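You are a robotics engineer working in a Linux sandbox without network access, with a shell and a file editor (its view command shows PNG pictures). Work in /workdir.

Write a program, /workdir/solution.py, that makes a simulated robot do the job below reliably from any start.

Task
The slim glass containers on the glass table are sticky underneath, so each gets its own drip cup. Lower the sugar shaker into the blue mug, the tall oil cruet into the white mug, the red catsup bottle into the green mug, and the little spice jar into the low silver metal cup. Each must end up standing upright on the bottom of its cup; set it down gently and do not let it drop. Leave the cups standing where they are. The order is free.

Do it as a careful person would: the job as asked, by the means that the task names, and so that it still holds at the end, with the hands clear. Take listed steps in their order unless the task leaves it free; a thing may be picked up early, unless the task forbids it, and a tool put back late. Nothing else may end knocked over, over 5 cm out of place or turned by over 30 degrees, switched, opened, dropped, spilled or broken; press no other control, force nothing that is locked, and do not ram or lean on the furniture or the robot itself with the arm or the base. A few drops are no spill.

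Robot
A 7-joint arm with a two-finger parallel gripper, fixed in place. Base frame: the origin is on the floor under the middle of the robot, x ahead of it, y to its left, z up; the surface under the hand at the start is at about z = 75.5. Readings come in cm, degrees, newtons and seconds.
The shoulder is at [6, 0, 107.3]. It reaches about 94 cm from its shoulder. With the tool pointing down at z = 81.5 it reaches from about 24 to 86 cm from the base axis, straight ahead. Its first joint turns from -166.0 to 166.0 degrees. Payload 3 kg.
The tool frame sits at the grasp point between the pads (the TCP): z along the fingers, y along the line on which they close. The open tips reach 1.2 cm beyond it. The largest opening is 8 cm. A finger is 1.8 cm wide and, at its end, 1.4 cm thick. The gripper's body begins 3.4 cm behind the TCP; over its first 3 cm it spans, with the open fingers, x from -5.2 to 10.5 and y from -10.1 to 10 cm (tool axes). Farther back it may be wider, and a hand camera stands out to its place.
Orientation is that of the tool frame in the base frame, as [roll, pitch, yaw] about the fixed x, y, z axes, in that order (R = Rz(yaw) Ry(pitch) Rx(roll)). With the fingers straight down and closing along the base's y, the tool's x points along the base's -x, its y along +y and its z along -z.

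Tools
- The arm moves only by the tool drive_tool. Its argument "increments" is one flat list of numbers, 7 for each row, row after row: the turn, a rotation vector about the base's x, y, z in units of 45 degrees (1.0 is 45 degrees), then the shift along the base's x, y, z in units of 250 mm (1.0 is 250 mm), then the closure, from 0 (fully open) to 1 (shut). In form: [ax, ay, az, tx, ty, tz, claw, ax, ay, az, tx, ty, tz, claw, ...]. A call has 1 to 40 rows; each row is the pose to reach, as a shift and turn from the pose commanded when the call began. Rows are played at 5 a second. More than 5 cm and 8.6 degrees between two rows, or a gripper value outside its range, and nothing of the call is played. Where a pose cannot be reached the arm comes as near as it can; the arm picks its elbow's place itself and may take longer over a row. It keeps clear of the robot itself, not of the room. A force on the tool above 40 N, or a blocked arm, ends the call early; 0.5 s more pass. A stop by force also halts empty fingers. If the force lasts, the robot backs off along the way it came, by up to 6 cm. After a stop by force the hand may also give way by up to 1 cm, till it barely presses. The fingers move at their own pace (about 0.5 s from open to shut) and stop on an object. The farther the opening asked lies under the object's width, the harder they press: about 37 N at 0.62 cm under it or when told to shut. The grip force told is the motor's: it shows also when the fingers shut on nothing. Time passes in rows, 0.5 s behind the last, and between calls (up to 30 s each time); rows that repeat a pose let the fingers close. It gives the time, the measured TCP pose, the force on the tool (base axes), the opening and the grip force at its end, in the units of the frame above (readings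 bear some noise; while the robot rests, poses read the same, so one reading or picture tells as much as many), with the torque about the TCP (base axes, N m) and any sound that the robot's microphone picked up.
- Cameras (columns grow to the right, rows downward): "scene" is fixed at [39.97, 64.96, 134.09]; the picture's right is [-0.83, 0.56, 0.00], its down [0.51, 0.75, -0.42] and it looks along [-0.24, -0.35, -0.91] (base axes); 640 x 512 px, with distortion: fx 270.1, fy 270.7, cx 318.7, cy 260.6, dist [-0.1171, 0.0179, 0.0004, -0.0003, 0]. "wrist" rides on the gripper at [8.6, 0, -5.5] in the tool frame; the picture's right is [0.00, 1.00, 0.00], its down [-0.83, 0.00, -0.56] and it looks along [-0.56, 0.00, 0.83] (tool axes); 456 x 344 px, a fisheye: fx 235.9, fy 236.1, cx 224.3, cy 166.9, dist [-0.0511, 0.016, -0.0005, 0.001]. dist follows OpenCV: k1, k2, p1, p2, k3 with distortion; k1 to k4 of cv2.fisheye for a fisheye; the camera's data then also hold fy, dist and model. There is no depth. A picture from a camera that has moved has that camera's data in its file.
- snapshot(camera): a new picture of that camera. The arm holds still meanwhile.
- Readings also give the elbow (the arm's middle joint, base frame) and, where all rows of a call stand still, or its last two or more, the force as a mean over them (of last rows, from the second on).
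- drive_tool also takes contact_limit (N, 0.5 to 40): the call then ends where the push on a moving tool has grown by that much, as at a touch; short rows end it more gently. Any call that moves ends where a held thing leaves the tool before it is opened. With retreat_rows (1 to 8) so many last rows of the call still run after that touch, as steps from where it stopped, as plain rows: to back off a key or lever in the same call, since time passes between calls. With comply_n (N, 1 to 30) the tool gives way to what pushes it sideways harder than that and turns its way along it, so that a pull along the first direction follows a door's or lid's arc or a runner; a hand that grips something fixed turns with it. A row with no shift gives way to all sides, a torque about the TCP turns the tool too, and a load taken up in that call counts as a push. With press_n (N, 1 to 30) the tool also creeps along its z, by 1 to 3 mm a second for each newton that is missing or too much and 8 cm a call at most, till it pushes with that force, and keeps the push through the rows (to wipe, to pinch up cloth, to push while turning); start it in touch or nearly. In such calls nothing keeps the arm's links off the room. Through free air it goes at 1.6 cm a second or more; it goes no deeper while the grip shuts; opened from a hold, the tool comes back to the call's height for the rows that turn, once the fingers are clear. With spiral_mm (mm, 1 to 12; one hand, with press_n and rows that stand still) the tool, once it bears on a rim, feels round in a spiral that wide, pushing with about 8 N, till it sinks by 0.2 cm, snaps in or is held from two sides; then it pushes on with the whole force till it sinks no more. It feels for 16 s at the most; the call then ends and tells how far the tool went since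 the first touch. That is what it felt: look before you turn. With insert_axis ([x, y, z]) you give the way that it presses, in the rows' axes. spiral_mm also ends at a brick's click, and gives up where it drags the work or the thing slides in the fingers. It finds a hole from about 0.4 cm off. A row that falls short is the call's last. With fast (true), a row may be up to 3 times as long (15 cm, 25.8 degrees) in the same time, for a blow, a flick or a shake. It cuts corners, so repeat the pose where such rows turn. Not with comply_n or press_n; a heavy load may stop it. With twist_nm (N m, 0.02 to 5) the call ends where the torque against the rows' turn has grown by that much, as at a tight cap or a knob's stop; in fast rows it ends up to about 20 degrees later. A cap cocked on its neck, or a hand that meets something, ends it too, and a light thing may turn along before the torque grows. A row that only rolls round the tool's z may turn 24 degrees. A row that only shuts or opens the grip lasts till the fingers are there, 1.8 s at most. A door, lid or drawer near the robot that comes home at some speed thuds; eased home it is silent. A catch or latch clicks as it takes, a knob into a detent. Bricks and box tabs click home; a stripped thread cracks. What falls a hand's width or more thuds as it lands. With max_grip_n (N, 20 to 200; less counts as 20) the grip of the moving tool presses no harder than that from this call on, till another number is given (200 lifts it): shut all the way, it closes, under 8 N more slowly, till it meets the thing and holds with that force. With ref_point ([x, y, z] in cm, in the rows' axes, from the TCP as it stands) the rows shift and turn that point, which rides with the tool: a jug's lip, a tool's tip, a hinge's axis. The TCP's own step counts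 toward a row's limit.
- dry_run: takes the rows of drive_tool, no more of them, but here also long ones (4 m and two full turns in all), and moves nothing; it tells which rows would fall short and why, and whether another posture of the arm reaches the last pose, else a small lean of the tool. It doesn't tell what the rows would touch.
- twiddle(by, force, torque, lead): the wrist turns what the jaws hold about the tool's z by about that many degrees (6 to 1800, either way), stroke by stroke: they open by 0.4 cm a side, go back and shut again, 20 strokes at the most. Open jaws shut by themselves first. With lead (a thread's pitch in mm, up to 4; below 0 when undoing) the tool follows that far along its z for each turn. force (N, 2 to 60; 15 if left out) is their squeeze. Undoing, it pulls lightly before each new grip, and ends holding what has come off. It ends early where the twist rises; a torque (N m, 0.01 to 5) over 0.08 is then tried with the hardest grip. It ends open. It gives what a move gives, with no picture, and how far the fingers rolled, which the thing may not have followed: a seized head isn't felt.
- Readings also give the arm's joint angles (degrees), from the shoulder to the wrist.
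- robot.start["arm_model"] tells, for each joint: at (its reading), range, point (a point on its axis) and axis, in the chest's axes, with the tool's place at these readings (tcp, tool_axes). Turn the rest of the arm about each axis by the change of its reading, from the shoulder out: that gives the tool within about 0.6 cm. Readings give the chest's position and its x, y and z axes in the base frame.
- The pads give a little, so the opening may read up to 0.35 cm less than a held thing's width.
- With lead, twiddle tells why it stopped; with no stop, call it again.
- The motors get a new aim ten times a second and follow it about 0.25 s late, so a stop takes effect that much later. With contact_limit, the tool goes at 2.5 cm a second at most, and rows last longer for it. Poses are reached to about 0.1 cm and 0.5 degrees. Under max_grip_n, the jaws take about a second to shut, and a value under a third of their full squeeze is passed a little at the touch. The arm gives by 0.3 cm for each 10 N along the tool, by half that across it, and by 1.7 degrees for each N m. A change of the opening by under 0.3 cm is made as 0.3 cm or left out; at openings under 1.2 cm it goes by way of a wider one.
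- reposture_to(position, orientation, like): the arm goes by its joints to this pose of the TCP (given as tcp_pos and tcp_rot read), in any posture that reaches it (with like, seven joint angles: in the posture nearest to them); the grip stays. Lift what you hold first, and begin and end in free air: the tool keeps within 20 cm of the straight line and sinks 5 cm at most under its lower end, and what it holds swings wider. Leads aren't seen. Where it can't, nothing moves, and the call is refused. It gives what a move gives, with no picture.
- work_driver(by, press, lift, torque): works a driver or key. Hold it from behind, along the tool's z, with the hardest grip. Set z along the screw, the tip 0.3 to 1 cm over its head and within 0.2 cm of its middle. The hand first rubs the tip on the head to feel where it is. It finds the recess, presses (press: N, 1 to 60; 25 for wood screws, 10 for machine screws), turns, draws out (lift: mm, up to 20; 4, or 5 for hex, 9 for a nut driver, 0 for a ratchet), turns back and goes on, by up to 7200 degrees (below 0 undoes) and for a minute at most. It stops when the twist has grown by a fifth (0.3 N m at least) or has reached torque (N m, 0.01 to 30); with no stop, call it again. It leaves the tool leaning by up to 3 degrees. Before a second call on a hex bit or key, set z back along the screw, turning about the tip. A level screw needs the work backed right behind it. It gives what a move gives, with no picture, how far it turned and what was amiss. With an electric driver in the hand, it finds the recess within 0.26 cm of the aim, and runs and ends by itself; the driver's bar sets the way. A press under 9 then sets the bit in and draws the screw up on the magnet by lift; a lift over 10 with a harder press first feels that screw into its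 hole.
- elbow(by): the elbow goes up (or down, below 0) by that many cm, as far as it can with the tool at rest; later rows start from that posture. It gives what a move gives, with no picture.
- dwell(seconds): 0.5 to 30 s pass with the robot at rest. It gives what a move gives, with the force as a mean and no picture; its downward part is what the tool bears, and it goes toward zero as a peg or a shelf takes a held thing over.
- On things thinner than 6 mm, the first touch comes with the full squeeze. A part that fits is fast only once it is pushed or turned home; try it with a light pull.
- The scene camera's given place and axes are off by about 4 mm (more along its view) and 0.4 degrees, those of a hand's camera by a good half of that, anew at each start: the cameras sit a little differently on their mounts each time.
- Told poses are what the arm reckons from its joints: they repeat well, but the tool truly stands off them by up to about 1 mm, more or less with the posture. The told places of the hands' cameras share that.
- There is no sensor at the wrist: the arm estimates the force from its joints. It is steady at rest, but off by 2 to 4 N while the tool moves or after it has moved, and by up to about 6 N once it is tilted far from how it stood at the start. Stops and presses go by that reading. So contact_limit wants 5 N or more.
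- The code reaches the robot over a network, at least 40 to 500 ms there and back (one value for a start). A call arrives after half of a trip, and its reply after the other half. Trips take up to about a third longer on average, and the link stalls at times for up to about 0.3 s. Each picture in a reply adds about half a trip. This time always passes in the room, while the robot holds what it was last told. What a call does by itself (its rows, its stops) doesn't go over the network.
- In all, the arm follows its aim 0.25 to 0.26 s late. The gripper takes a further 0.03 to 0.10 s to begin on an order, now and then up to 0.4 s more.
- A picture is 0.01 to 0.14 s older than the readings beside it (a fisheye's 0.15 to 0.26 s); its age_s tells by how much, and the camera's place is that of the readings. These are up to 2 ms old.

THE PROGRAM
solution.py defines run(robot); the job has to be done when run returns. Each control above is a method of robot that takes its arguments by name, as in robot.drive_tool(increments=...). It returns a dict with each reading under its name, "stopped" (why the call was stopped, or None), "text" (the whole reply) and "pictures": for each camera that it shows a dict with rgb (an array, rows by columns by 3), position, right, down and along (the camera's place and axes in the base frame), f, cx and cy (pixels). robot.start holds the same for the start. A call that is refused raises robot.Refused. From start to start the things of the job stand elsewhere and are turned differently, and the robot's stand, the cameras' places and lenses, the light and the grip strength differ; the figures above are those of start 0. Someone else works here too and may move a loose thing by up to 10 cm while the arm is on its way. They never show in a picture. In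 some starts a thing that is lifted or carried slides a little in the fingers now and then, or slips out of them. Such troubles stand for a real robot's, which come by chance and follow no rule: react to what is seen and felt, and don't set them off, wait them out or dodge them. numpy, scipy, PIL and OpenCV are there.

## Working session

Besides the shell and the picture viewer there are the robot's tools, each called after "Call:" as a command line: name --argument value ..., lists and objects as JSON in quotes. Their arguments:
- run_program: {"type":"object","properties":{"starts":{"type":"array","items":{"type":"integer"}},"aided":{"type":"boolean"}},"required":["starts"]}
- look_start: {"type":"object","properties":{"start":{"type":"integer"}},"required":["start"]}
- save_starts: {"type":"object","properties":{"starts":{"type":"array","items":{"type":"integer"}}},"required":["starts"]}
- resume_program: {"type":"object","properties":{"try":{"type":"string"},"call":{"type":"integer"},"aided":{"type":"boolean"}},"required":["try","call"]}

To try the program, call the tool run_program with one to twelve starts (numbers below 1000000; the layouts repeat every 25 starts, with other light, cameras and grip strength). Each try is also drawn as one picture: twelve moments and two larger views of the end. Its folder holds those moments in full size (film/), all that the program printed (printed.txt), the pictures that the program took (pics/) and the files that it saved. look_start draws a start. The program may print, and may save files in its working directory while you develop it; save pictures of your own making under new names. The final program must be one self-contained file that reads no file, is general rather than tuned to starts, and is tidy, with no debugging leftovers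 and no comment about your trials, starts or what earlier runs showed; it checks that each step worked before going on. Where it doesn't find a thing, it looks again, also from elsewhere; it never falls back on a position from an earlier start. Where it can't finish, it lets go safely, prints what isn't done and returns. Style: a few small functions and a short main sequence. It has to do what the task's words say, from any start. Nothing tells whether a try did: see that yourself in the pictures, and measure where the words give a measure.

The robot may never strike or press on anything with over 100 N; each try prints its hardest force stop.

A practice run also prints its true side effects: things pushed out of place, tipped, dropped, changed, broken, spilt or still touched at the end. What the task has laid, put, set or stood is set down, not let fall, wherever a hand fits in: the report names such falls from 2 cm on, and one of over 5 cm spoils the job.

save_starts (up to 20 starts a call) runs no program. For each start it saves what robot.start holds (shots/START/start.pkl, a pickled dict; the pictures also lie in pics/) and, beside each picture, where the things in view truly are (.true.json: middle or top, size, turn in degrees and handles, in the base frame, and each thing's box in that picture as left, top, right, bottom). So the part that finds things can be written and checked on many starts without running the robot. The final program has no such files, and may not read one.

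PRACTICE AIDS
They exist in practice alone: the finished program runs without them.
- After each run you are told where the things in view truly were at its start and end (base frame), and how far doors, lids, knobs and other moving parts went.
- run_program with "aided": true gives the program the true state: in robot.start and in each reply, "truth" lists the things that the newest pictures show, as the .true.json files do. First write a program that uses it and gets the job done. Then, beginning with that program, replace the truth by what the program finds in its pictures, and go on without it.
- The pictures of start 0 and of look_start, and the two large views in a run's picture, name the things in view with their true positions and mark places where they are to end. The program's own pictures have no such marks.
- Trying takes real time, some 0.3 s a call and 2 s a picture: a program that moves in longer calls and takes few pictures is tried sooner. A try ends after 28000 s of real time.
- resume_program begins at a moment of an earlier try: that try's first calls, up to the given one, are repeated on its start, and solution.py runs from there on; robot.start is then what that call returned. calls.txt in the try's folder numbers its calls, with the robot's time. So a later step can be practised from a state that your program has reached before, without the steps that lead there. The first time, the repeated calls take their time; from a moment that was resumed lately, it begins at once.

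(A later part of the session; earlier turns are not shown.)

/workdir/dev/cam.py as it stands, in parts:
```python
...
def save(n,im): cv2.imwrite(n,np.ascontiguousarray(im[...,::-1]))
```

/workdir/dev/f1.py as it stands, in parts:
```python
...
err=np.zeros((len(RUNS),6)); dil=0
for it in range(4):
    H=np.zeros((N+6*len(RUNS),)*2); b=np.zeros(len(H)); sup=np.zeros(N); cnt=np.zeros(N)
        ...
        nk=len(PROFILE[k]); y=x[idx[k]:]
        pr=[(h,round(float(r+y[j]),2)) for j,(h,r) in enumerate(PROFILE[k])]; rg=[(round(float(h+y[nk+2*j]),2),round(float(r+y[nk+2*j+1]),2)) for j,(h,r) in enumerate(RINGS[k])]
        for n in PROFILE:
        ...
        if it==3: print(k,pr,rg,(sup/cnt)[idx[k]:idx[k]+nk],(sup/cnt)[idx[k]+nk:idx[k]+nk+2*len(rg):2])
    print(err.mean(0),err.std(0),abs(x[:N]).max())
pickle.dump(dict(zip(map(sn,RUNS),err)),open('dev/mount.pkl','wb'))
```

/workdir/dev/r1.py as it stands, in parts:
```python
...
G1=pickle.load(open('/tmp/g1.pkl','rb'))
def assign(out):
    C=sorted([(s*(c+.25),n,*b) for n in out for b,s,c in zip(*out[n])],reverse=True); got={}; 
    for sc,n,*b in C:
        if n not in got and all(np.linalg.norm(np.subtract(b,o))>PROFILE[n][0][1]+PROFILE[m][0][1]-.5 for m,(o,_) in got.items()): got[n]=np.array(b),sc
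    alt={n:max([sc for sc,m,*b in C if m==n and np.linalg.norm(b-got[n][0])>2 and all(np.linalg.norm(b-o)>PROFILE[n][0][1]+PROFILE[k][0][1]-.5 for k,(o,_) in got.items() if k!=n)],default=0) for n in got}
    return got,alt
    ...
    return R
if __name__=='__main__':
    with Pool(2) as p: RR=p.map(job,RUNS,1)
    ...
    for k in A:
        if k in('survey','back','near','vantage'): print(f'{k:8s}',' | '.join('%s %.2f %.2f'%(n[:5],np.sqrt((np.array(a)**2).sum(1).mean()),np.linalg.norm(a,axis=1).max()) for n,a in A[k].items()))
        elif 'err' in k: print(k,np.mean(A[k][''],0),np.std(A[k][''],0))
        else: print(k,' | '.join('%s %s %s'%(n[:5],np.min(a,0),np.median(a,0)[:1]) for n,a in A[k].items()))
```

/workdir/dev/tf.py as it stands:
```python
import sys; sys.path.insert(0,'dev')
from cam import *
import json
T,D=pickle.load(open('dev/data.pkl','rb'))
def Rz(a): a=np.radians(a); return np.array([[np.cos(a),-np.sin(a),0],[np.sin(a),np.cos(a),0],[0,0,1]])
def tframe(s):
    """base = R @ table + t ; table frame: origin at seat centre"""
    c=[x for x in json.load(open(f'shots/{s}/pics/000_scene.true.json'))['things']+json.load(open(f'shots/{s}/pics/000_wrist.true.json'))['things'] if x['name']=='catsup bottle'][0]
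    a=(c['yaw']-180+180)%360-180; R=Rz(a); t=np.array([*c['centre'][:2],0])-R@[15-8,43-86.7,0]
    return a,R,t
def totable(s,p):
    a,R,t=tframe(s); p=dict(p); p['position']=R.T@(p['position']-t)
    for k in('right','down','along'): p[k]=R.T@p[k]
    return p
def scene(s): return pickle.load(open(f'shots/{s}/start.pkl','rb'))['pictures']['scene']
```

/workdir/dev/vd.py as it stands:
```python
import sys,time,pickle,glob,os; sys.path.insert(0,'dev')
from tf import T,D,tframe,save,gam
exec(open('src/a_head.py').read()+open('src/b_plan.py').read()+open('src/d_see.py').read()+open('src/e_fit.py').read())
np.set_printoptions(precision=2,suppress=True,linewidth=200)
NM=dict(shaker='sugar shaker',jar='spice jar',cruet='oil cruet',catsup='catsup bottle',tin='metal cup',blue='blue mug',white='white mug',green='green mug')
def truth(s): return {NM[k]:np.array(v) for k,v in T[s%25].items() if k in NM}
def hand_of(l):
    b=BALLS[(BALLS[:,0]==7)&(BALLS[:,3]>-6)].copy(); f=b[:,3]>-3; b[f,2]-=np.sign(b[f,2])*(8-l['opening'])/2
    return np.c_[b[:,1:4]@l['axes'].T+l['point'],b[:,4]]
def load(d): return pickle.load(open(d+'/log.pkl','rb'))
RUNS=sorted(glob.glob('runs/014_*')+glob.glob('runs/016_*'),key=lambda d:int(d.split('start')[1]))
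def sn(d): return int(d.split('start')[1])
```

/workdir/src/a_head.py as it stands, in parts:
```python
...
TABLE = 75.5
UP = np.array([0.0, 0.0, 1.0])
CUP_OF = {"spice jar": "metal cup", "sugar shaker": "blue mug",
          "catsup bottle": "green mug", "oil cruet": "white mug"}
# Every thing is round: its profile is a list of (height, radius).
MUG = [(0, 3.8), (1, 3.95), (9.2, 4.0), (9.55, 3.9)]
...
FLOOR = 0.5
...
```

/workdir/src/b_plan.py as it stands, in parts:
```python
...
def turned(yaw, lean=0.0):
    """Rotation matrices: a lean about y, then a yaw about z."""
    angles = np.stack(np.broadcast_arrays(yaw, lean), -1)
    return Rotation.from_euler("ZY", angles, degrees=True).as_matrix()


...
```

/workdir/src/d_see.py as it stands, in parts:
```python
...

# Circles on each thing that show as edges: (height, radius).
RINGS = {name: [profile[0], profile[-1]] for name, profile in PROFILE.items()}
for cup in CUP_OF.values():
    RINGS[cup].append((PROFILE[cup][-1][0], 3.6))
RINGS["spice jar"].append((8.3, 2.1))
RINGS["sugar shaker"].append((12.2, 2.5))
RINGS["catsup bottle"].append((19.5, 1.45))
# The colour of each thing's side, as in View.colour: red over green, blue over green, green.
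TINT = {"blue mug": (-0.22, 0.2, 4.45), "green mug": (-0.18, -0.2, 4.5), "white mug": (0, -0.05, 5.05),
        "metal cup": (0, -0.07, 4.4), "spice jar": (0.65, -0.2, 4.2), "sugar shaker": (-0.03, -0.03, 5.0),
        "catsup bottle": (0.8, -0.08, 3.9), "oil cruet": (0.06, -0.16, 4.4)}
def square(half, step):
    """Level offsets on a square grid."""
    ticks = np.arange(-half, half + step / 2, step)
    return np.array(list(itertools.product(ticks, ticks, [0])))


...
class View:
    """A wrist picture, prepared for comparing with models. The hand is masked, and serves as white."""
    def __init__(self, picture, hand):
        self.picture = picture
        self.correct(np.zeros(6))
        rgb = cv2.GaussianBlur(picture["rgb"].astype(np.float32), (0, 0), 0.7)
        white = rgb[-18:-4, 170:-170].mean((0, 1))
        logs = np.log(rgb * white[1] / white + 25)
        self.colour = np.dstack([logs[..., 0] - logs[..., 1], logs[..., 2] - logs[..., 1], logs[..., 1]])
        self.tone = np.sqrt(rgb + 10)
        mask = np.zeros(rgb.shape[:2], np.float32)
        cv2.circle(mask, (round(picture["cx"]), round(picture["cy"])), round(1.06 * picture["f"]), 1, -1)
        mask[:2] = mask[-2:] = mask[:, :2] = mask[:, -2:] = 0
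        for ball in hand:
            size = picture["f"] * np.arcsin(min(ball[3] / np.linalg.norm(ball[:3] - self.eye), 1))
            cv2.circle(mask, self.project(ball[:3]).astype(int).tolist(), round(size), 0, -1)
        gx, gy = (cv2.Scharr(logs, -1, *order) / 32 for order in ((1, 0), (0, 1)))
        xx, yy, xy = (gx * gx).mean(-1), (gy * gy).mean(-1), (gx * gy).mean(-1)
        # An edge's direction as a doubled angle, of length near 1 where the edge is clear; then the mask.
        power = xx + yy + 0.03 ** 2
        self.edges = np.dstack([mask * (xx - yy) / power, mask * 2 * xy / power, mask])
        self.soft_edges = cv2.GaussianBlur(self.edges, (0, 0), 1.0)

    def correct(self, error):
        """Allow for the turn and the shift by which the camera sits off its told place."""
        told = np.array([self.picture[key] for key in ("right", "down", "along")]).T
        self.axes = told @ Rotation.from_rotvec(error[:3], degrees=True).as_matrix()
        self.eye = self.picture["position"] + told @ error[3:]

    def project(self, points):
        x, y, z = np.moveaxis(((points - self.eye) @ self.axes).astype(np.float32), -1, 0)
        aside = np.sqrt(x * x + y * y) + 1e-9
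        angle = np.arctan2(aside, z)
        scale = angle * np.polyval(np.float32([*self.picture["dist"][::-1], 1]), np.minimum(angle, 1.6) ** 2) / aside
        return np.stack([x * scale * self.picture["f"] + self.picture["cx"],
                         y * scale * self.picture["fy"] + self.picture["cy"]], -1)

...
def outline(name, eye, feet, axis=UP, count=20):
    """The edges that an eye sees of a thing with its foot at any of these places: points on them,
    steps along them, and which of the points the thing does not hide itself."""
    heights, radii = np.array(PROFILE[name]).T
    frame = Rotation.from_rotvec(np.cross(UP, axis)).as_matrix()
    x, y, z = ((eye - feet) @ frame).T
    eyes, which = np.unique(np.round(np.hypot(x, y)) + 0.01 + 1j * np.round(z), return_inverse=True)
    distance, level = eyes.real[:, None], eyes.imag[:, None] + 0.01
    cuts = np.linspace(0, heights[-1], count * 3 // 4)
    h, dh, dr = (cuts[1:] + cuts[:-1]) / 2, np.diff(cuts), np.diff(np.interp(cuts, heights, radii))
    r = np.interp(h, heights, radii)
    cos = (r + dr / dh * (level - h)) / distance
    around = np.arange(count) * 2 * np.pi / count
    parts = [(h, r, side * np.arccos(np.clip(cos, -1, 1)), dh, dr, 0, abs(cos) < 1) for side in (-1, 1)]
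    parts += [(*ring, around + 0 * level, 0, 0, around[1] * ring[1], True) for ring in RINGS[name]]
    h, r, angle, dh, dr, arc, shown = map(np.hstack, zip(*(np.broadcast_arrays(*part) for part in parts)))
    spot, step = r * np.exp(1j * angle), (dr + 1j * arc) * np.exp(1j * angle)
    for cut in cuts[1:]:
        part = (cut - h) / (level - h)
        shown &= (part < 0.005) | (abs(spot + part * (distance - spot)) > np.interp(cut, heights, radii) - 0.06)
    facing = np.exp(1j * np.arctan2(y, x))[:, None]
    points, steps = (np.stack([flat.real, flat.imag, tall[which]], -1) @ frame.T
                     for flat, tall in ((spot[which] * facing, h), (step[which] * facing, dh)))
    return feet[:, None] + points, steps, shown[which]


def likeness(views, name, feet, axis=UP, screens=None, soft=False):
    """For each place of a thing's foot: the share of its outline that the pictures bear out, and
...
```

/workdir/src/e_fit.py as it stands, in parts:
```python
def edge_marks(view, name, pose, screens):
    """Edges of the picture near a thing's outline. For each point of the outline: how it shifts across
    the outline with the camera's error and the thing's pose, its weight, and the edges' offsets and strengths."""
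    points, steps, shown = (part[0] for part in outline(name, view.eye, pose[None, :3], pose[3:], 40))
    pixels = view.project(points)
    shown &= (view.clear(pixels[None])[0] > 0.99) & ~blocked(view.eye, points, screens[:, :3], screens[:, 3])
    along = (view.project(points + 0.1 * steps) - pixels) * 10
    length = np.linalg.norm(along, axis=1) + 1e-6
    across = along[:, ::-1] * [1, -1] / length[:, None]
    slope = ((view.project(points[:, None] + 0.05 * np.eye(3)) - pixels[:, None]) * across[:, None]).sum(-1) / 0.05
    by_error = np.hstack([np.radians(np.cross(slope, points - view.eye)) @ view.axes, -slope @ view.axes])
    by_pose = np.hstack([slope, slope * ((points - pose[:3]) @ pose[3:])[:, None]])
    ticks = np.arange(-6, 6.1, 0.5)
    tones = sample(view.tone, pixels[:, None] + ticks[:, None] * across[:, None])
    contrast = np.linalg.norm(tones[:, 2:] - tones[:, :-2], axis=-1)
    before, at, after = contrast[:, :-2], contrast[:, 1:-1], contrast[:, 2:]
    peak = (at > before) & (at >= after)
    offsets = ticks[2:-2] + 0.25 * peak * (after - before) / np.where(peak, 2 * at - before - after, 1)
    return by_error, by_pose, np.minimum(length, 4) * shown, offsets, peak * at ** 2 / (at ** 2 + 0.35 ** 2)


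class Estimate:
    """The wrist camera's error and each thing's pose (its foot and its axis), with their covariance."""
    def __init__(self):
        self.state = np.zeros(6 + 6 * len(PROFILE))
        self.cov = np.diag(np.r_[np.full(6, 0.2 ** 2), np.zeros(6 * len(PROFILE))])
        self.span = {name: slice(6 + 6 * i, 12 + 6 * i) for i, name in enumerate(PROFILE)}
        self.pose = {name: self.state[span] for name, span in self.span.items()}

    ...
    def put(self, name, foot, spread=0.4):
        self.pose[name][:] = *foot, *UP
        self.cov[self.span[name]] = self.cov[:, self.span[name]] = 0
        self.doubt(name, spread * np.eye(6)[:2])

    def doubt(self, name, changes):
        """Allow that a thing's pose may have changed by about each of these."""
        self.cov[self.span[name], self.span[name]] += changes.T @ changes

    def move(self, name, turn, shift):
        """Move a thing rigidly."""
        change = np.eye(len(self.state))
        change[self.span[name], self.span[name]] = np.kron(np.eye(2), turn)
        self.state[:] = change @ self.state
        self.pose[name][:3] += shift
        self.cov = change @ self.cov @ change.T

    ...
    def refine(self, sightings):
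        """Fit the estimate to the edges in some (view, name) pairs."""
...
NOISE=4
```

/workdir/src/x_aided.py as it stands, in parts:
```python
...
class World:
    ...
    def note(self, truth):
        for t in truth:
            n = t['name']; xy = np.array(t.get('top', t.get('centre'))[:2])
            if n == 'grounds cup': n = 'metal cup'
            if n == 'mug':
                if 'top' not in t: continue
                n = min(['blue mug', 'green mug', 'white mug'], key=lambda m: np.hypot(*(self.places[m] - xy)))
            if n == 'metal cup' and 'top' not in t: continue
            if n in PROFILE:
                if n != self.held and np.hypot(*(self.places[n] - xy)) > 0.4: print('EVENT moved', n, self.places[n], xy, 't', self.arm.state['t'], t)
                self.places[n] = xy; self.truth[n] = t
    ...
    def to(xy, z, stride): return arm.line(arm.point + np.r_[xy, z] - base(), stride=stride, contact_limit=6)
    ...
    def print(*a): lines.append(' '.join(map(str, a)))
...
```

```bash
cd /workdir; python - <<'EOF'
s=open('src/d_see.py').read()
s=s.replace('''        return np.stack([x * scale * self.picture["f"] + self.picture["cx"],
                         y * scale * self.picture["fy"] + self.picture["cy"]], -1)''','''        return np.stack([x * scale * self.picture["f"] + self.picture["cx"],
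                         y * scale * self.picture["fy"] + self.picture["cy"]], -1) - 0.5''')
a=s.index('RINGS = {'); b=s.index('# The colour of each')
s=s[:a]+'''RINGS = {
    **dict.fromkeys(MUGS, [(0.15, 3.55), (9.6, 4.0), (9.65, 3.7)]),
    "metal cup": [(0.3, 3.25), (6.2, 3.95), (6.1, 3.6)],
    "spice jar": [(0.25, 2.2), (8.5, 2.15), (10.05, 2.1)],
    "sugar shaker": [(0.05, 2.9), (12.55, 2.5), (13.9, 2.45)],
    "catsup bottle": [(0.45, 3.3), (19.65, 1.4), (21.25, 1.4)],
    "oil cruet": [(0.15, 2.6), (28.55, 0.4)],
}
'''+s[b:]
open('src/d_see.py','w').write(s)
s=open('src/a_head.py').read()
a=s.index('# Every thing is round'); b=s.index('FLOOR =')
s=s[:a]+'''MUGS = ("blue mug", "green mug", "white mug")
# Every thing is round: its profile is a list of (height, radius).
PROFILE = {
    **dict.fromkeys(MUGS, [(0, 3.45), (1, 4.0), (9.6, 4.1)]),
    "metal cup": [(0, 3.55), (6.1, 4.05)],
    "spice jar": [(0, 2.25), (7.5, 2.25), (8.4, 2.15), (10, 2.15)],
    "sugar shaker": [(0, 3.1), (2, 3.1), (11, 2.75), (12.2, 2.5), (13.9, 2.5)],
    "catsup bottle": [(0, 3.3), (11.7, 3.35), (17.5, 1.3), (19.4, 1.2), (19.6, 1.45), (21.2, 1.45)],
    "oil cruet": [(0, 2.65), (13, 2.75), (18.5, 1.3), (22, 1.5), (25, 1.5), (28.5, 0.4)],
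}
'''+s[b:]
open('src/a_head.py','w').write(s)
EOF
python dev/r1.py | grep -v like; python dev/f1.py; cat > dev/o1.py <<'EOF'
import sys; sys.path.insert(0,'dev')
from vd import *
E=pickle.load(open('dev/mount.pkl','rb')); ims=[]
for d in [RUNS[3],RUNS[20]]:
    row=[]
    for l in load(d):
        k,*n=l['tag'].split(' ',1)
        if k=='vantage':
            n=CUP_OF[n[0]]; v=View(l['pic'],hand_of(l)); v.correct(E[sn(d)]); f=np.r_[l['places'][n],TABLE]; c=v.project(f+6*UP); z=440/(236*14/np.linalg.norm(f+6*UP-v.eye))
            M=np.array([[z,0,220-z*c[0]],[0,z,220-z*c[1]]]); im=cv2.warpAffine(gam(l['pic']['rgb']),M,(440,440),flags=cv2.INTER_CUBIC)
            P,S,W=outline(n,v.eye,f[None],UP,40)
            for u in v.project(P[W])@M[:,:2].T+M[:,2]: cv2.circle(im,u.round().astype(int).tolist(),1,(255,0,255),-1)
            row.append(im)
    ims.append(np.hstack(row))
save('dev/o.png',np.vstack(ims))
EOF
python dev/o1.py
```

```text
score white [0.48 0.09 2.98] [0.64] | sugar [0.47 0.08 3.71] [0.62] | oil c [0.32 0.12 1.47] [0.44] | blue  [0.22 0.   2.44] [0.39] | catsu [0.21 0.06 1.91] [0.32] | green [0.25 0.   2.12] [0.37] | metal [0.28 0.   1.88] [0.38] | spice [0.14 0.   1.5 ] [0.22]
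survey   sugar 0.12 0.24 | blue  0.15 0.35 | spice 0.15 0.31 | metal 0.25 0.53 | oil c 0.11 0.20 | white 0.27 0.48 | catsu 0.13 0.24 | green 0.14 0.33
back     spice 0.10 0.20 | oil c 0.09 0.22 | sugar 0.10 0.28 | catsu 0.08 0.15
near     spice 0.09 0.16 | oil c 0.10 0.21 | sugar 0.10 0.27 | catsu 0.08 0.20
vantage  metal 0.11 0.24 | white 0.23 0.36 | blue  0.13 0.34 | green 0.12 0.27
err0 [ 0.03 -0.03  0.01  0.07  0.    0.11] [0.11 0.11 0.17 0.12 0.09 0.2 ]
derr [ 0.    0.02 -0.01 -0.02  0.   -0.01] [0.05 0.03 0.02 0.04 0.05 0.04]
[0.03 0.   0.01 0.03 0.02 0.01] [0.15 0.13 0.16 0.11 0.07 0.2 ] 0.10374209706293082
[0.03 0.   0.   0.03 0.02 0.01] [0.14 0.13 0.16 0.12 0.08 0.21] 0.0400509344467617
[ 0.03 -0.    0.    0.04  0.02  0.01] [0.14 0.12 0.16 0.12 0.08 0.22] 0.022470235541302112
blue mug [(0, 3.41), (1, 3.99), (9.6, 4.13)] [(-0.0, 3.45), (9.71, 4.02), (9.71, 3.72)] [0.72 0.7  0.7 ] [0.75 0.62 0.63]
catsup bottle [(0, 3.28), (11.7, 3.38), (17.5, 1.32), (19.4, 1.21), (19.6, 1.44), (21.2, 1.43)] [(0.55, 3.31), (19.65, 1.4), (21.25, 1.41)] [0.64 0.61 0.55 0.6  0.7  0.7 ] [0.67 0.66 0.72]
metal cup [(0, 3.55), (6.1, 4.08)] [(0.23, 3.12), (6.27, 3.94), (6.1, 3.61)] [0.57 0.57] [0.51 0.66 0.73]
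oil cruet [(0, 2.63), (13, 2.75), (18.5, 1.24), (22, 1.49), (25, 1.52), (28.5, 0.42)] [(0.18, 2.63), (28.57, 0.41)] [0.64 0.6  0.53 0.6  0.6  0.61] [0.7  0.62]
spice jar [(0, 2.25), (7.5, 2.24), (8.4, 2.16), (10, 2.17)] [(0.28, 2.22), (8.55, 2.15), (10.06, 2.1)] [0.66 0.65 0.57 0.59] [0.7  0.64 0.55]
sugar shaker [(0, 3.1), (2, 3.1), (11, 2.73), (12.2, 2.53), (13.9, 2.51)] [(-0.01, 2.86), (12.58, 2.54), (13.89, 2.46)] [0.83 0.82 0.81 0.72 0.72] [0.82 0.64 0.72]
[ 0.03 -0.    0.    0.04  0.02  0.01] [0.14 0.12 0.17 0.13 0.09 0.22] 0.02345080553707967
```

View /workdir/dev/o.png

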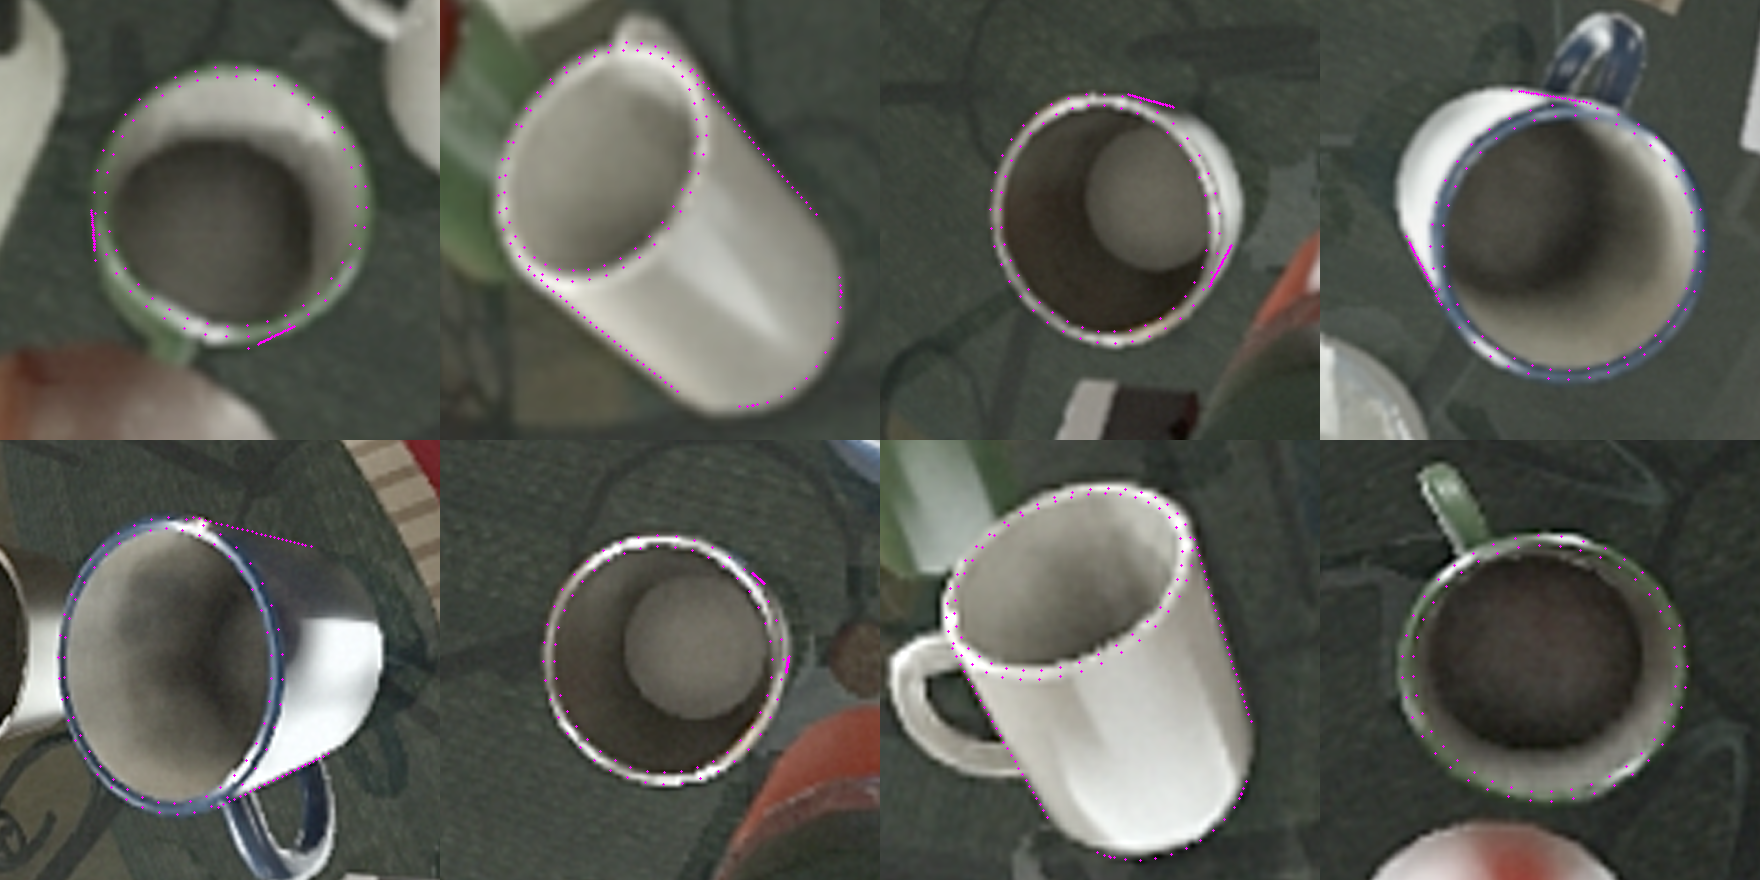

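```bash
cd /workdir; python - <<'EOF'
s=open('src/d_see.py').read()
a=s.index('# Circles on each'); b=s.index('# The colour of each')
s=s[:a]+'''# Circles that show as edges: (height, radius, part); a cup's rim has a far part (-1) and a near part (1).
RINGS = {
    **dict.fromkeys(MUGS, [(0.8, 3.95, 0), (9.5, 4.1, -1), (9.6, 3.6, 1)]),
    "metal cup": [(0.1, 3.55, 0), (6.1, 4.05, -1), (6.1, 3.6, 1)],
    "spice jar": [(0.25, 2.25, 0), (8.5, 2.15, 0), (10.05, 2.1, 0)],
    "sugar shaker": [(0.4, 3.1, 0), (12.55, 2.5, 0), (13.9, 2.45, 0)],
    "catsup bottle": [(0.5, 3.3, 0), (19.65, 1.4, 0), (21.25, 1.4, 0)],
    "oil cruet": [(0.2, 2.65, 0), (28.55, 0.4, 0)],
}
'''+s[b:]
s=s.replace('''    parts += [(*ring, around + 0 * level, 0, 0, around[1] * ring[1], True) for ring in RINGS[name]]
''','''    parts += [(height, radius, around, 0, 0, around[1] * radius, side * (distance * np.cos(around) - radius) >= 0)
              for height, radius, side in RINGS[name]]
''')
s=s.replace('''        shown &= (part < 0.005) | (abs(spot + part * (distance - spot)) > np.interp(cut, heights, radii) - 0.06)''','''        shown &= (cut < h + 0.2) | (abs(spot + part * (distance - spot)) > np.interp(cut, heights, radii) - 0.15)''')
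s=s.replace("self.tone = np.sqrt(rgb + 10)","self.tone = rgb")
open('src/d_see.py','w').write(s)
s=open('src/e_fit.py').read()
s=s.replace("peak * at ** 2 / (at ** 2 + 0.35 ** 2)","peak * at ** 2 / (at ** 2 + 0.5 * tones[:, 2:-2].mean(-1) + 5)")
open('src/e_fit.py','w').write(s)
s=open('src/a_head.py').read()
s=s.replace("[(0, 3.45), (1, 4.0), (9.6, 4.1)]","[(0, 3.95), (9.6, 4.1)]")
open('src/a_head.py','w').write(s)
s=open('dev/f1.py').read()
s=s.replace("round(float(r+y[nk+2*j+1]),2)) for j,(h,r) in enumerate(RINGS[k])","round(float(r+y[nk+2*j+1]),2),sd) for j,(h,r,sd) in enumerate(RINGS[k])").replace("for it in range(4)","for it in range(6)").replace("it==3","it==5").replace("    print(err.mean(0)","    if it==5: print(err.mean(0)")
open('dev/f1.py','w').write(s)
EOF
python dev/r1.py | grep -v -E "like|score"; python dev/f1.py
```

```text
survey   sugar 0.12 0.23 | blue  0.16 0.35 | spice 0.16 0.31 | metal 0.19 0.41 | oil c 0.11 0.19 | white 0.15 0.32 | catsu 0.13 0.23 | green 0.15 0.31
back     spice 0.10 0.18 | oil c 0.09 0.19 | sugar 0.10 0.29 | catsu 0.08 0.17
near     spice 0.09 0.19 | oil c 0.10 0.19 | sugar 0.11 0.28 | catsu 0.08 0.20
vantage  metal 0.13 0.26 | white 0.14 0.20 | blue  0.15 0.29 | green 0.16 0.32
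err0 [ 0.04 -0.02  0.01  0.08  0.05  0.05] [0.1  0.11 0.17 0.12 0.09 0.2 ]
derr [-0.01  0.03  0.01 -0.04 -0.01 -0.03] [0.05 0.03 0.02 0.04 0.05 0.03]
blue mug [(0, 3.92), (9.6, 4.11)] [(0.92, 3.93, 0), (9.52, 4.08, -1), (9.59, 3.68, 1)] [0.69 0.69] [0.67 0.7  0.72]
catsup bottle [(0, 3.26), (11.7, 3.35), (17.5, 1.3), (19.4, 1.27), (19.6, 1.44), (21.2, 1.42)] [(0.62, 3.3, 0), (19.68, 1.41, 0), (21.25, 1.4, 0)] [0.69 0.65 0.58 0.59 0.71 0.71] [0.68 0.63 0.73]
metal cup [(0, 3.53), (6.1, 4.05)] [(0.64, 3.39, 0), (6.14, 3.97, -1), (6.09, 3.64, 1)] [0.56 0.56] [0.42 0.72 0.77]
oil cruet [(0, 2.6), (13, 2.74), (18.5, 1.18), (22, 1.48), (25, 1.51), (28.5, 0.42)] [(0.26, 2.62, 0), (28.58, 0.38, 0)] [0.65 0.6  0.53 0.59 0.6  0.6 ] [0.69 0.64]
spice jar [(0, 2.22), (7.5, 2.23), (8.4, 2.16), (10, 2.15)] [(0.36, 2.21, 0), (8.59, 2.17, 0), (10.06, 2.11, 0)] [0.71 0.69 0.57 0.59] [0.69 0.58 0.56]
sugar shaker [(0, 3.07), (2, 3.06), (11, 2.72), (12.2, 2.52), (13.9, 2.5)] [(0.78, 3.08, 0), (12.57, 2.53, 0), (13.86, 2.46, 0)] [0.79 0.82 0.81 0.73 0.73] [0.75 0.66 0.74]
[-0.01  0.01  0.02  0.04  0.   -0.01] [0.12 0.12 0.17 0.13 0.09 0.22] 0.036628397760053576
```

```bash
cd /workdir; python - <<'EOF'
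s=open('src/d_see.py').read()
a=s.index('RINGS = {'); b=s.index('# The colour of each')
s=s[:a]+'''RINGS = {
    **dict.fromkeys(MUGS, [(0.9, 3.95, 0), (9.5, 4.08, -1), (9.6, 3.68, 1)]),
    "metal cup": [(0.5, 3.45, 0), (6.15, 3.97, -1), (6.1, 3.64, 1)],
    "spice jar": [(0.35, 2.2, 0), (8.6, 2.15, 0), (10.05, 2.1, 0)],
    "sugar shaker": [(0.8, 3.08, 0), (12.55, 2.53, 0), (13.85, 2.46, 0)],
    "catsup bottle": [(0.6, 3.3, 0), (19.7, 1.4, 0), (21.25, 1.4, 0)],
    "oil cruet": [(0.25, 2.62, 0), (28.55, 0.4, 0)],
}
'''+s[b:]
open('src/d_see.py','w').write(s)
s=open('src/a_head.py').read()
a=s.index('PROFILE = {'); b=s.index('FLOOR =')
s=s[:a]+'''PROFILE = {
    **dict.fromkeys(MUGS, [(0, 3.92), (9.6, 4.1)]),
    "metal cup": [(0, 3.53), (6.1, 4.05)],
    "spice jar": [(0, 2.22), (7.5, 2.22), (8.4, 2.15), (10, 2.15)],
    "sugar shaker": [(0, 3.07), (2, 3.07), (11, 2.72), (12.2, 2.52), (13.9, 2.5)],
    "catsup bottle": [(0, 3.26), (11.7, 3.35), (17.5, 1.3), (19.4, 1.27), (19.6, 1.43), (21.2, 1.43)],
    "oil cruet": [(0, 2.6), (13, 2.74), (18.5, 1.2), (22, 1.5), (25, 1.5), (28.5, 0.4)],
}
'''+s[b:]
open('src/a_head.py','w').write(s)
s=open('src/e_fit.py').read()
s=s.replace("np.full(6, 0.2 ** 2)","np.square([0.15, 0.15, 0.15, 0.14, 0.14, 0.25])")
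open('src/e_fit.py','w').write(s)
EOF
cat > dev/r2.py <<'EOF'
# replay with the held phase
import sys; sys.path.insert(0,'dev')
from vd import *
import vd
from multiprocessing import Pool
from r1 import assign,G1
cv2.setNumThreads(1)
OPT=dict(NOISE=4,ALL=1,DRIFT=.05,HELD=1,SW=.7); OPT.update(eval('dict(%s)'%','.join(sys.argv[1:]))); vd.NOISE=OPT['NOISE']
def job(d):
    L=load(d); V=[View(l['pic'],hand_of(l)) for l in L if l['tag']=='survey']; out,P=G1[sn(d)]; got,alt=assign(out); E=Estimate(); R=[]
    for n in got: E.put(n,got[n][0])
    E.refine([(v,n) for v in V for n in PROFILE]); done=set(); held=None
    for n in P: R.append(('survey',n,E.pose[n][:2]-P[n]))
    for l in L:
        k,*n=l['tag'].split(' ',1)
        if k not in('back','near','at','gripped','lifted','vantage','hover','down','placed') or sn(d)<25 and k=='hover' and 0: continue
        n=n[0]; v=View(l['pic'],hand_of(l))
        if k in('at','gripped'):
            y=l['axes'][:,1]; E.move(n,np.eye(3)-np.outer(y,y),y*(y@l['point'])); held=n; car=l['point'],l['axes']; continue
        if k=='placed': held=None; done|={n,CUP_OF[n]}; E.put(n,E.pose[CUP_OF[n]][:3]+FLOOR*UP); continue
        if held:
            T=l['axes']@car[1].T; E.move(n,T,l['point']-T@car[0]); car=l['point'],l['axes']; p=E.pose[n]; y=l['axes'][:,1]
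            if k!='down':
              arm=p[:3]-l['point']; x=np.cross(y,p[3:])
              E.doubt(n,np.array([np.radians(OPT['SW'])*np.r_[np.cross(y,arm),np.cross(y,p[3:])],np.radians(.2)*np.r_[np.cross(x,arm),np.cross(x,p[3:])],.3*np.r_[p[3:],0,0,0],.05*np.r_[x,0,0,0]]))
        tgt=CUP_OF[n] if held else n
        for m in PROFILE:
            if m!=held: E.doubt(m,OPT['DRIFT']*np.eye(6)[:2])
        names=[m for m in PROFILE if m not in done and (OPT['ALL'] or m in(tgt,held)) and (OPT['HELD'] or m!=held)]
        if k in('back','near','vantage') or (sn(d)>25 and k in('lifted','hover')): E.refine([(v,m) for m in names])
        if k in('near','vantage'): R.append((k,tgt,E.pose[tgt][:2]-P[tgt]))
        if k in('vantage','hover'):
            t=[x for x in l['truth'] if x['name']==n]
            if t:
                t=t[0]; c=E.pose[n][:3]+E.pose[n][3:]*t['size'][2]/2; e=c[:2]-t['centre'][:2]
                R.append((k+'_rel',n,e-(E.pose[tgt][:2]-P[tgt])))
                if k=='vantage': R.append(('z',n,np.array([c[2]-t['centre'][2],np.degrees(np.hypot(*E.pose[n][3:5]))-t['tilt'],likeness([v],n,E.pose[n][None,:3],E.pose[n][3:])[0][0]])))
    return R
if __name__=='__main__':
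    with Pool(2) as p: RR=p.map(job,RUNS,1)
    A={}
    for R in RR:
        for k,n,e in R: A.setdefault(k,{}).setdefault(n,[]).append(e)
    for k in A:
        if k=='z': print(k,' | '.join('%s %s %s'%(n[:5],np.mean(a,0),np.std(a,0)) for n,a in sorted(A[k].items())))
        else: print(f'{k:11s}',' | '.join('%s %.2f %.2f'%(n[:5],np.sqrt((np.array(a)**2).sum(1).mean()),np.linalg.norm(a,axis=1).max()) for n,a in sorted(A[k].items())))
EOF
for o in "" "NOISE=2.5" "NOISE=2.5 ALL=0" "NOISE=2.5 HELD=0" "NOISE=1.5"; do echo "== $o"; python dev/r2.py $o; done
```

```text
== 
survey      blue  0.15 0.34 | catsu 0.12 0.22 | green 0.14 0.32 | metal 0.21 0.38 | oil c 0.11 0.19 | spice 0.15 0.29 | sugar 0.12 0.22 | white 0.15 0.31
near        catsu 0.07 0.15 | oil c 0.10 0.19 | spice 0.08 0.13 | sugar 0.09 0.21
vantage     blue  0.13 0.21 | green 0.15 0.29 | metal 0.11 0.30 | white 0.14 0.22
vantage_rel catsu 0.14 0.28 | oil c 0.17 0.48 | spice 0.10 0.19 | sugar 0.12 0.23
z catsu [-0.02  0.22  0.59] [0.07 0.18 0.1 ] | oil c [ 0.03 -0.01  0.52] [0.05 0.59 0.15] | spice [-0.08  0.24  0.64] [0.09 0.32 0.07] | sugar [-0.03 -0.01  0.57] [0.08 0.51 0.1 ]
hover_rel   catsu 0.13 0.30 | oil c 0.18 0.45 | spice 0.11 0.31 | sugar 0.12 0.22
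== NOISE=2.5
survey      blue  0.16 0.34 | catsu 0.12 0.22 | green 0.15 0.31 | metal 0.20 0.37 | oil c 0.11 0.20 | spice 0.14 0.28 | sugar 0.12 0.22 | white 0.15 0.32
near        catsu 0.07 0.16 | oil c 0.10 0.20 | spice 0.07 0.15 | sugar 0.09 0.24
vantage     blue  0.15 0.25 | green 0.17 0.31 | metal 0.11 0.28 | white 0.15 0.25
vantage_rel catsu 0.15 0.29 | oil c 0.18 0.55 | spice 0.10 0.20 | sugar 0.13 0.27
z catsu [-0.03  0.25  0.59] [0.08 0.23 0.1 ] | oil c [0.02 0.14 0.54] [0.05 0.56 0.18] | spice [-0.08  0.29  0.64] [0.09 0.32 0.08] | sugar [-0.04  0.05  0.57] [0.08 0.5  0.09]
hover_rel   catsu 0.13 0.31 | oil c 0.19 0.52 | spice 0.11 0.29 | sugar 0.12 0.23
== NOISE=2.5 ALL=0
survey      blue  0.16 0.34 | catsu 0.12 0.22 | green 0.15 0.31 | metal 0.20 0.37 | oil c 0.11 0.20 | spice 0.14 0.28 | sugar 0.12 0.22 | white 0.15 0.32
near        catsu 0.07 0.17 | oil c 0.10 0.21 | spice 0.08 0.18 | sugar 0.10 0.25
vantage     blue  0.16 0.27 | green 0.18 0.31 | metal 0.11 0.22 | white 0.17 0.27
vantage_rel catsu 0.16 0.30 | oil c 0.19 0.53 | spice 0.10 0.19 | sugar 0.14 0.28
z catsu [-0.03  0.27  0.59] [0.06 0.23 0.1 ] | oil c [0.02 0.12 0.55] [0.05 0.65 0.16] | spice [-0.09  0.29  0.63] [0.1  0.32 0.08] | sugar [-0.05  0.04  0.58] [0.08 0.48 0.1 ]
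hover_rel   catsu 0.14 0.31 | oil c 0.19 0.49 | spice 0.10 0.23 | sugar 0.12 0.25
== NOISE=2.5 HELD=0
survey      blue  0.16 0.34 | catsu 0.12 0.22 | green 0.15 0.31 | metal 0.20 0.37 | oil c 0.11 0.20 | spice 0.14 0.28 | sugar 0.12 0.22 | white 0.15 0.32
near        catsu 0.08 0.20 | oil c 0.10 0.20 | spice 0.08 0.15 | sugar 0.10 0.25
vantage     blue  0.15 0.28 | green 0.17 0.32 | metal 0.11 0.29 | white 0.15 0.25
vantage_rel catsu 0.17 0.34 | oil c 0.18 0.50 | spice 0.13 0.21 | sugar 0.15 0.31
z catsu [0.01 0.18 0.57] [0.03 0.27 0.1 ] | oil c [ 0.03 -0.06  0.38] [0.04 0.59 0.19] | spice [0.   0.11 0.53] [0.05 0.29 0.09] | sugar [ 0.01 -0.1   0.51] [0.05 0.53 0.1 ]
hover_rel   catsu 0.15 0.36 | oil c 0.20 0.46 | spice 0.13 0.30 | sugar 0.14 0.29
== NOISE=1.5
survey      blue  0.16 0.35 | catsu 0.12 0.22 | green 0.15 0.31 | metal 0.19 0.38 | oil c 0.11 0.21 | spice 0.14 0.27 | sugar 0.13 0.23 | white 0.15 0.33
near        catsu 0.07 0.17 | oil c 0.11 0.21 | spice 0.08 0.17 | sugar 0.10 0.25
vantage     blue  0.16 0.28 | green 0.18 0.32 | metal 0.11 0.26 | white 0.16 0.27
vantage_rel catsu 0.16 0.32 | oil c 0.19 0.62 | spice 0.10 0.20 | sugar 0.14 0.30
z catsu [-0.03  0.35  0.59] [0.06 0.37 0.1 ] | oil c [0.03 0.24 0.54] [0.05 0.55 0.19] | spice [-0.08  0.34  0.64] [0.1  0.3  0.07] | sugar [-0.04  0.16  0.59] [0.09 0.45 0.09]
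hover_rel   catsu 0.15 0.32 | oil c 0.19 0.58 | spice 0.10 0.28 | sugar 0.13 0.26
```

```bash
cd /workdir; cat > dev/r3.py <<'EOF'
import sys; sys.path.insert(0,'dev')
from vd import *
M=pickle.load(open('dev/mount.pkl','rb')); A={}
for d in RUNS:
    L=load(d); P=L[0]['places']; yaw={}
    for l in L:
        for t in l['truth']:
            if t['name'] in('mug','grounds cup') and 'top' in t: yaw[min(CUP_OF.values(),key=lambda m:np.hypot(*(P[m]-t['top'][:2])))]=t['yaw']
    for l in L:
        k,*n=l['tag'].split(' ',1)
        if k=='vantage':
            c=CUP_OF[n[0]]; v=View(l['pic'],hand_of(l)); E=Estimate(); E.cov[:]=0; E.state[:6]=M[sn(d)]
            for m in P: E.put(m,np.r_[l['places'][m],TABLE+(12 if m==n[0] else 0)],1)
            E.refine([(v,c)]); e=np.r_[E.pose[c][:2]-P[c],0]; to=v.eye-E.pose[c][:3]
            A.setdefault(c,[]).append(np.r_[e[:2],(e@turned(np.degrees(np.arctan2(to[1],to[0]))))[:2],(e@turned(yaw[c]))[:2],(e@turned(np.degrees(np.arctan2(P[c][1],P[c][0]-6))))[:2],np.hypot(*to[:2])])
for c,a in A.items(): a=np.array(a); print(f'{c:10s}',a.mean(0),a.std(0))
EOF
python dev/r3.py
```

```text
metal cup  [-0.01  0.02  0.01  0.01 -0.    0.    0.    0.02  8.22] [0.04 0.06 0.04 0.05 0.04 0.06 0.05 0.04 3.3 ]
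white mug  [-0.04  0.09 -0.11 -0.02  0.01 -0.05  0.04  0.1  29.93] [0.07 0.11 0.09 0.07 0.1  0.12 0.09 0.1  4.05]
blue mug   [-0.07  0.08  0.03 -0.01  0.04  0.03 -0.01  0.11  7.58] [0.06 0.11 0.13 0.1  0.11 0.11 0.09 0.09 3.45]
green mug  [-0.1   0.06  0.05  0.01  0.06  0.03 -0.    0.12  8.74] [0.05 0.09 0.12 0.07 0.11 0.08 0.07 0.06 4.65]
```

```bash
cd /workdir; cat > dev/r4.py <<'EOF'
import sys; sys.path.insert(0,'dev')
from vd import *
M=pickle.load(open('dev/mount.pkl','rb')); A={}
for d in RUNS:
    L=load(d); P=L[0]['places']; R=tframe(sn(d)%25)[1]
    for tag,sel in (('survey',lambda l:l['tag']=='survey'),):
        V=[View(l['pic'],hand_of(l)) for l in L if sel(l)]
        E=Estimate(); E.cov[:]=0; E.state[:6]=M[sn(d)]
        for m in P: E.put(m,np.r_[P[m],TABLE],1)
        E.refine([(v,m) for v in V for m in P])
        for c in P:
            e=np.r_[E.pose[c][:2]-P[c],0]
            A.setdefault(c,[]).append(np.r_[e[:2],(e@R)[:2],(e@turned(np.degrees(np.arctan2(P[c][1],P[c][0]-6))))[:2]])
for c,a in A.items(): a=np.array(a); print(f'{c:14s}',a.mean(0),a.std(0))
print(np.array([np.array(a)[:,5] for a in A.values()]))
EOF
python dev/r4.py
```

```text
sugar shaker   [-0.01  0.03 -0.03  0.01  0.02  0.02] [0.06 0.09 0.07 0.08 0.08 0.07]
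blue mug       [-0.06  0.   -0.07 -0.04 -0.05  0.04] [0.07 0.09 0.08 0.08 0.08 0.09]
spice jar      [-0.05  0.08 -0.09  0.03  0.06  0.07] [0.07 0.09 0.08 0.08 0.08 0.07]
metal cup      [ 0.04  0.11 -0.03  0.11  0.11  0.06] [0.09 0.13 0.09 0.12 0.11 0.09]
oil cruet      [-0.01  0.03 -0.03  0.01  0.02  0.02] [0.05 0.08 0.07 0.07 0.06 0.08]
white mug      [-0.01  0.07 -0.06  0.04  0.05  0.06] [0.07 0.09 0.08 0.08 0.09 0.07]
catsup bottle  [-0.02  0.06 -0.06  0.03  0.05  0.05] [0.06 0.09 0.07 0.07 0.08 0.06]
green mug      [-0.05  0.03 -0.07 -0.02 -0.01  0.06] [0.06 0.11 0.08 0.09 0.1  0.07]
[[ 0.05 -0.03 -0.16 -0.13  0.12  0.01  0.09  0.12  0.11 -0.05  0.04  0.02  0.12  0.03  0.04 -0.01 -0.08  0.03 -0.02  0.07  0.03  0.1   0.06 -0.02]
 [ 0.11 -0.03 -0.1  -0.17  0.13  0.07  0.14  0.14  0.13 -0.13  0.06  0.01  0.1   0.08  0.02  0.11 -0.08  0.06  0.06  0.03  0.    0.09  0.07 -0.04]
 [ 0.2   0.14  0.01 -0.03  0.14  0.14  0.11  0.09  0.15 -0.08  0.05 -0.04  0.17  0.03  0.09  0.06  0.08  0.06  0.13  0.12  0.05  0.08  0.05 -0.06]
 [ 0.12  0.06 -0.02 -0.12  0.21  0.08  0.2   0.1   0.17 -0.06  0.11 -0.08  0.02  0.03  0.07  0.02 -0.01  0.1   0.07  0.04  0.06  0.15  0.09 -0.12]
 [ 0.09  0.01 -0.19 -0.09  0.16  0.05  0.06  0.09  0.15 -0.11  0.01  0.04  0.04  0.04  0.06  0.01 -0.05  0.03  0.08  0.03  0.05  0.02 -0.02 -0.07]
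 [ 0.16  0.02 -0.15 -0.06  0.12  0.12  0.07  0.08  0.2  -0.05  0.08  0.01  0.08  0.05  0.06 -0.   -0.01  0.08  0.12  0.05  0.07  0.1   0.09  0.04]
 [ 0.13  0.08 -0.03 -0.06  0.18  0.06  0.1   0.11  0.13 -0.01  0.05 -0.05  0.07  0.    0.1   0.06 -0.03  0.04  0.03  0.05  0.06  0.05  0.07 -0.04]
 [ 0.14  0.08 -0.05 -0.11  0.17  0.08  0.1   0.11  0.15 -0.09  0.07  0.1   0.13  0.03  0.02  0.07 -0.02  0.05  0.03  0.1   0.05  0.16  0.03 -0.01]]
```

```bash
cd /workdir; python - <<'EOF'
s=open('dev/r2.py').read()
s=s.replace("                if k=='vantage': R.append(('z'","                if k=='vantage': H=turned(np.degrees(np.arctan2(*l['axes'][1::-1,1]))-90)[:2,:2]; B=turned(np.degrees(np.arctan2(P[tgt][1],P[tgt][0]-6)))[:2,:2]; ec=E.pose[tgt][:2]-P[tgt]; R.append(('ztool',n,np.r_[e@H,ec@H])); R.append(('zrad',n,np.r_[e@B,ec@B]))\n                if k=='vantage': R.append(('z'")
s=s.replace("if k=='z': print(k,' | '","if k[0]=='z': print(k,'\\n   '")
open('dev/r2.py','w').write(s)
EOF
python dev/r2.py NOISE=5 | tail -15
```

```text
vantage     blue  0.12 0.20 | green 0.15 0.28 | metal 0.12 0.31 | white 0.13 0.21
vantage_rel catsu 0.14 0.27 | oil c 0.16 0.45 | spice 0.11 0.19 | sugar 0.11 0.21
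ztool catsu [ 0.02 -0.01  0.05 -0.05] [0.05 0.04 0.07 0.11]
   oil c [ 0.01 -0.02 -0.05 -0.04] [0.13 0.06 0.09 0.06]
   spice [ 0.   -0.01 -0.02  0.  ] [0.06 0.06 0.07 0.09]
   sugar [ 0.01 -0.    0.06 -0.02] [0.05 0.05 0.07 0.08]
zrad catsu [-0.    0.02 -0.02  0.09] [0.04 0.05 0.08 0.08]
   oil c [-0.02  0.03  0.03  0.06] [0.11 0.08 0.08 0.07]
   spice [ 0.   -0.01  0.02  0.01] [0.07 0.06 0.09 0.07]
   sugar [-0.    0.02 -0.03  0.06] [0.04 0.06 0.05 0.09]
z catsu [-0.02  0.21  0.59] [0.07 0.17 0.1 ]
   oil c [ 0.04 -0.03  0.5 ] [0.05 0.58 0.15]
   spice [-0.07  0.23  0.64] [0.09 0.31 0.07]
   sugar [-0.02 -0.04  0.56] [0.07 0.51 0.1 ]
hover_rel   catsu 0.12 0.28 | oil c 0.18 0.42 | spice 0.12 0.32 | sugar 0.12 0.22
```

```bash
cd /workdir; cat > dev/o2.py <<'EOF'
import sys; sys.path.insert(0,'dev')
from vd import *
M=pickle.load(open('dev/mount.pkl','rb')); ims=[]
for d in RUNS:
    for l in load(d):
        if l['tag']=='vantage catsup bottle':
            c='green mug'; v=View(l['pic'],hand_of(l)); E=Estimate(); E.cov[:]=0; E.state[:6]=M[sn(d)]; P=l['places']
            for m in P: E.put(m,np.r_[P[m],TABLE+(12 if m==l['held'] else 0)],1)
            E.refine([(v,c)]); e=E.pose[c][:2]-P[c]
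            f=np.r_[P[c],TABLE]; ce=v.project(f+8*UP); z=440/(236*12/np.linalg.norm(f+8*UP-v.eye))
            A=np.array([[z,0,220-z*ce[0]],[0,z,220-z*ce[1]]]); im=cv2.warpAffine(gam(l['pic']['rgb']),A,(440,440),flags=cv2.INTER_CUBIC)
            for ff,col in((f,(255,0,255)),(E.pose[c][:3],(255,255,0))):
                Pt,S,W=outline(c,v.eye,ff[None],UP,40)
                for u in v.project(Pt[W])@A[:,:2].T+A[:,2]: cv2.circle(im,u.round().astype(int).tolist(),1,col,-1)
            cv2.putText(im,f'{sn(d)} {e}',(5,20),0,.6,(255,255,255),1); ims.append((np.hypot(*e),im))
ims=[i for _,i in sorted(ims,key=lambda x:-x[0])]
save('dev/o.png',np.hstack(ims[:4]))
EOF
python dev/o2.py
```

```text
(no output)
```

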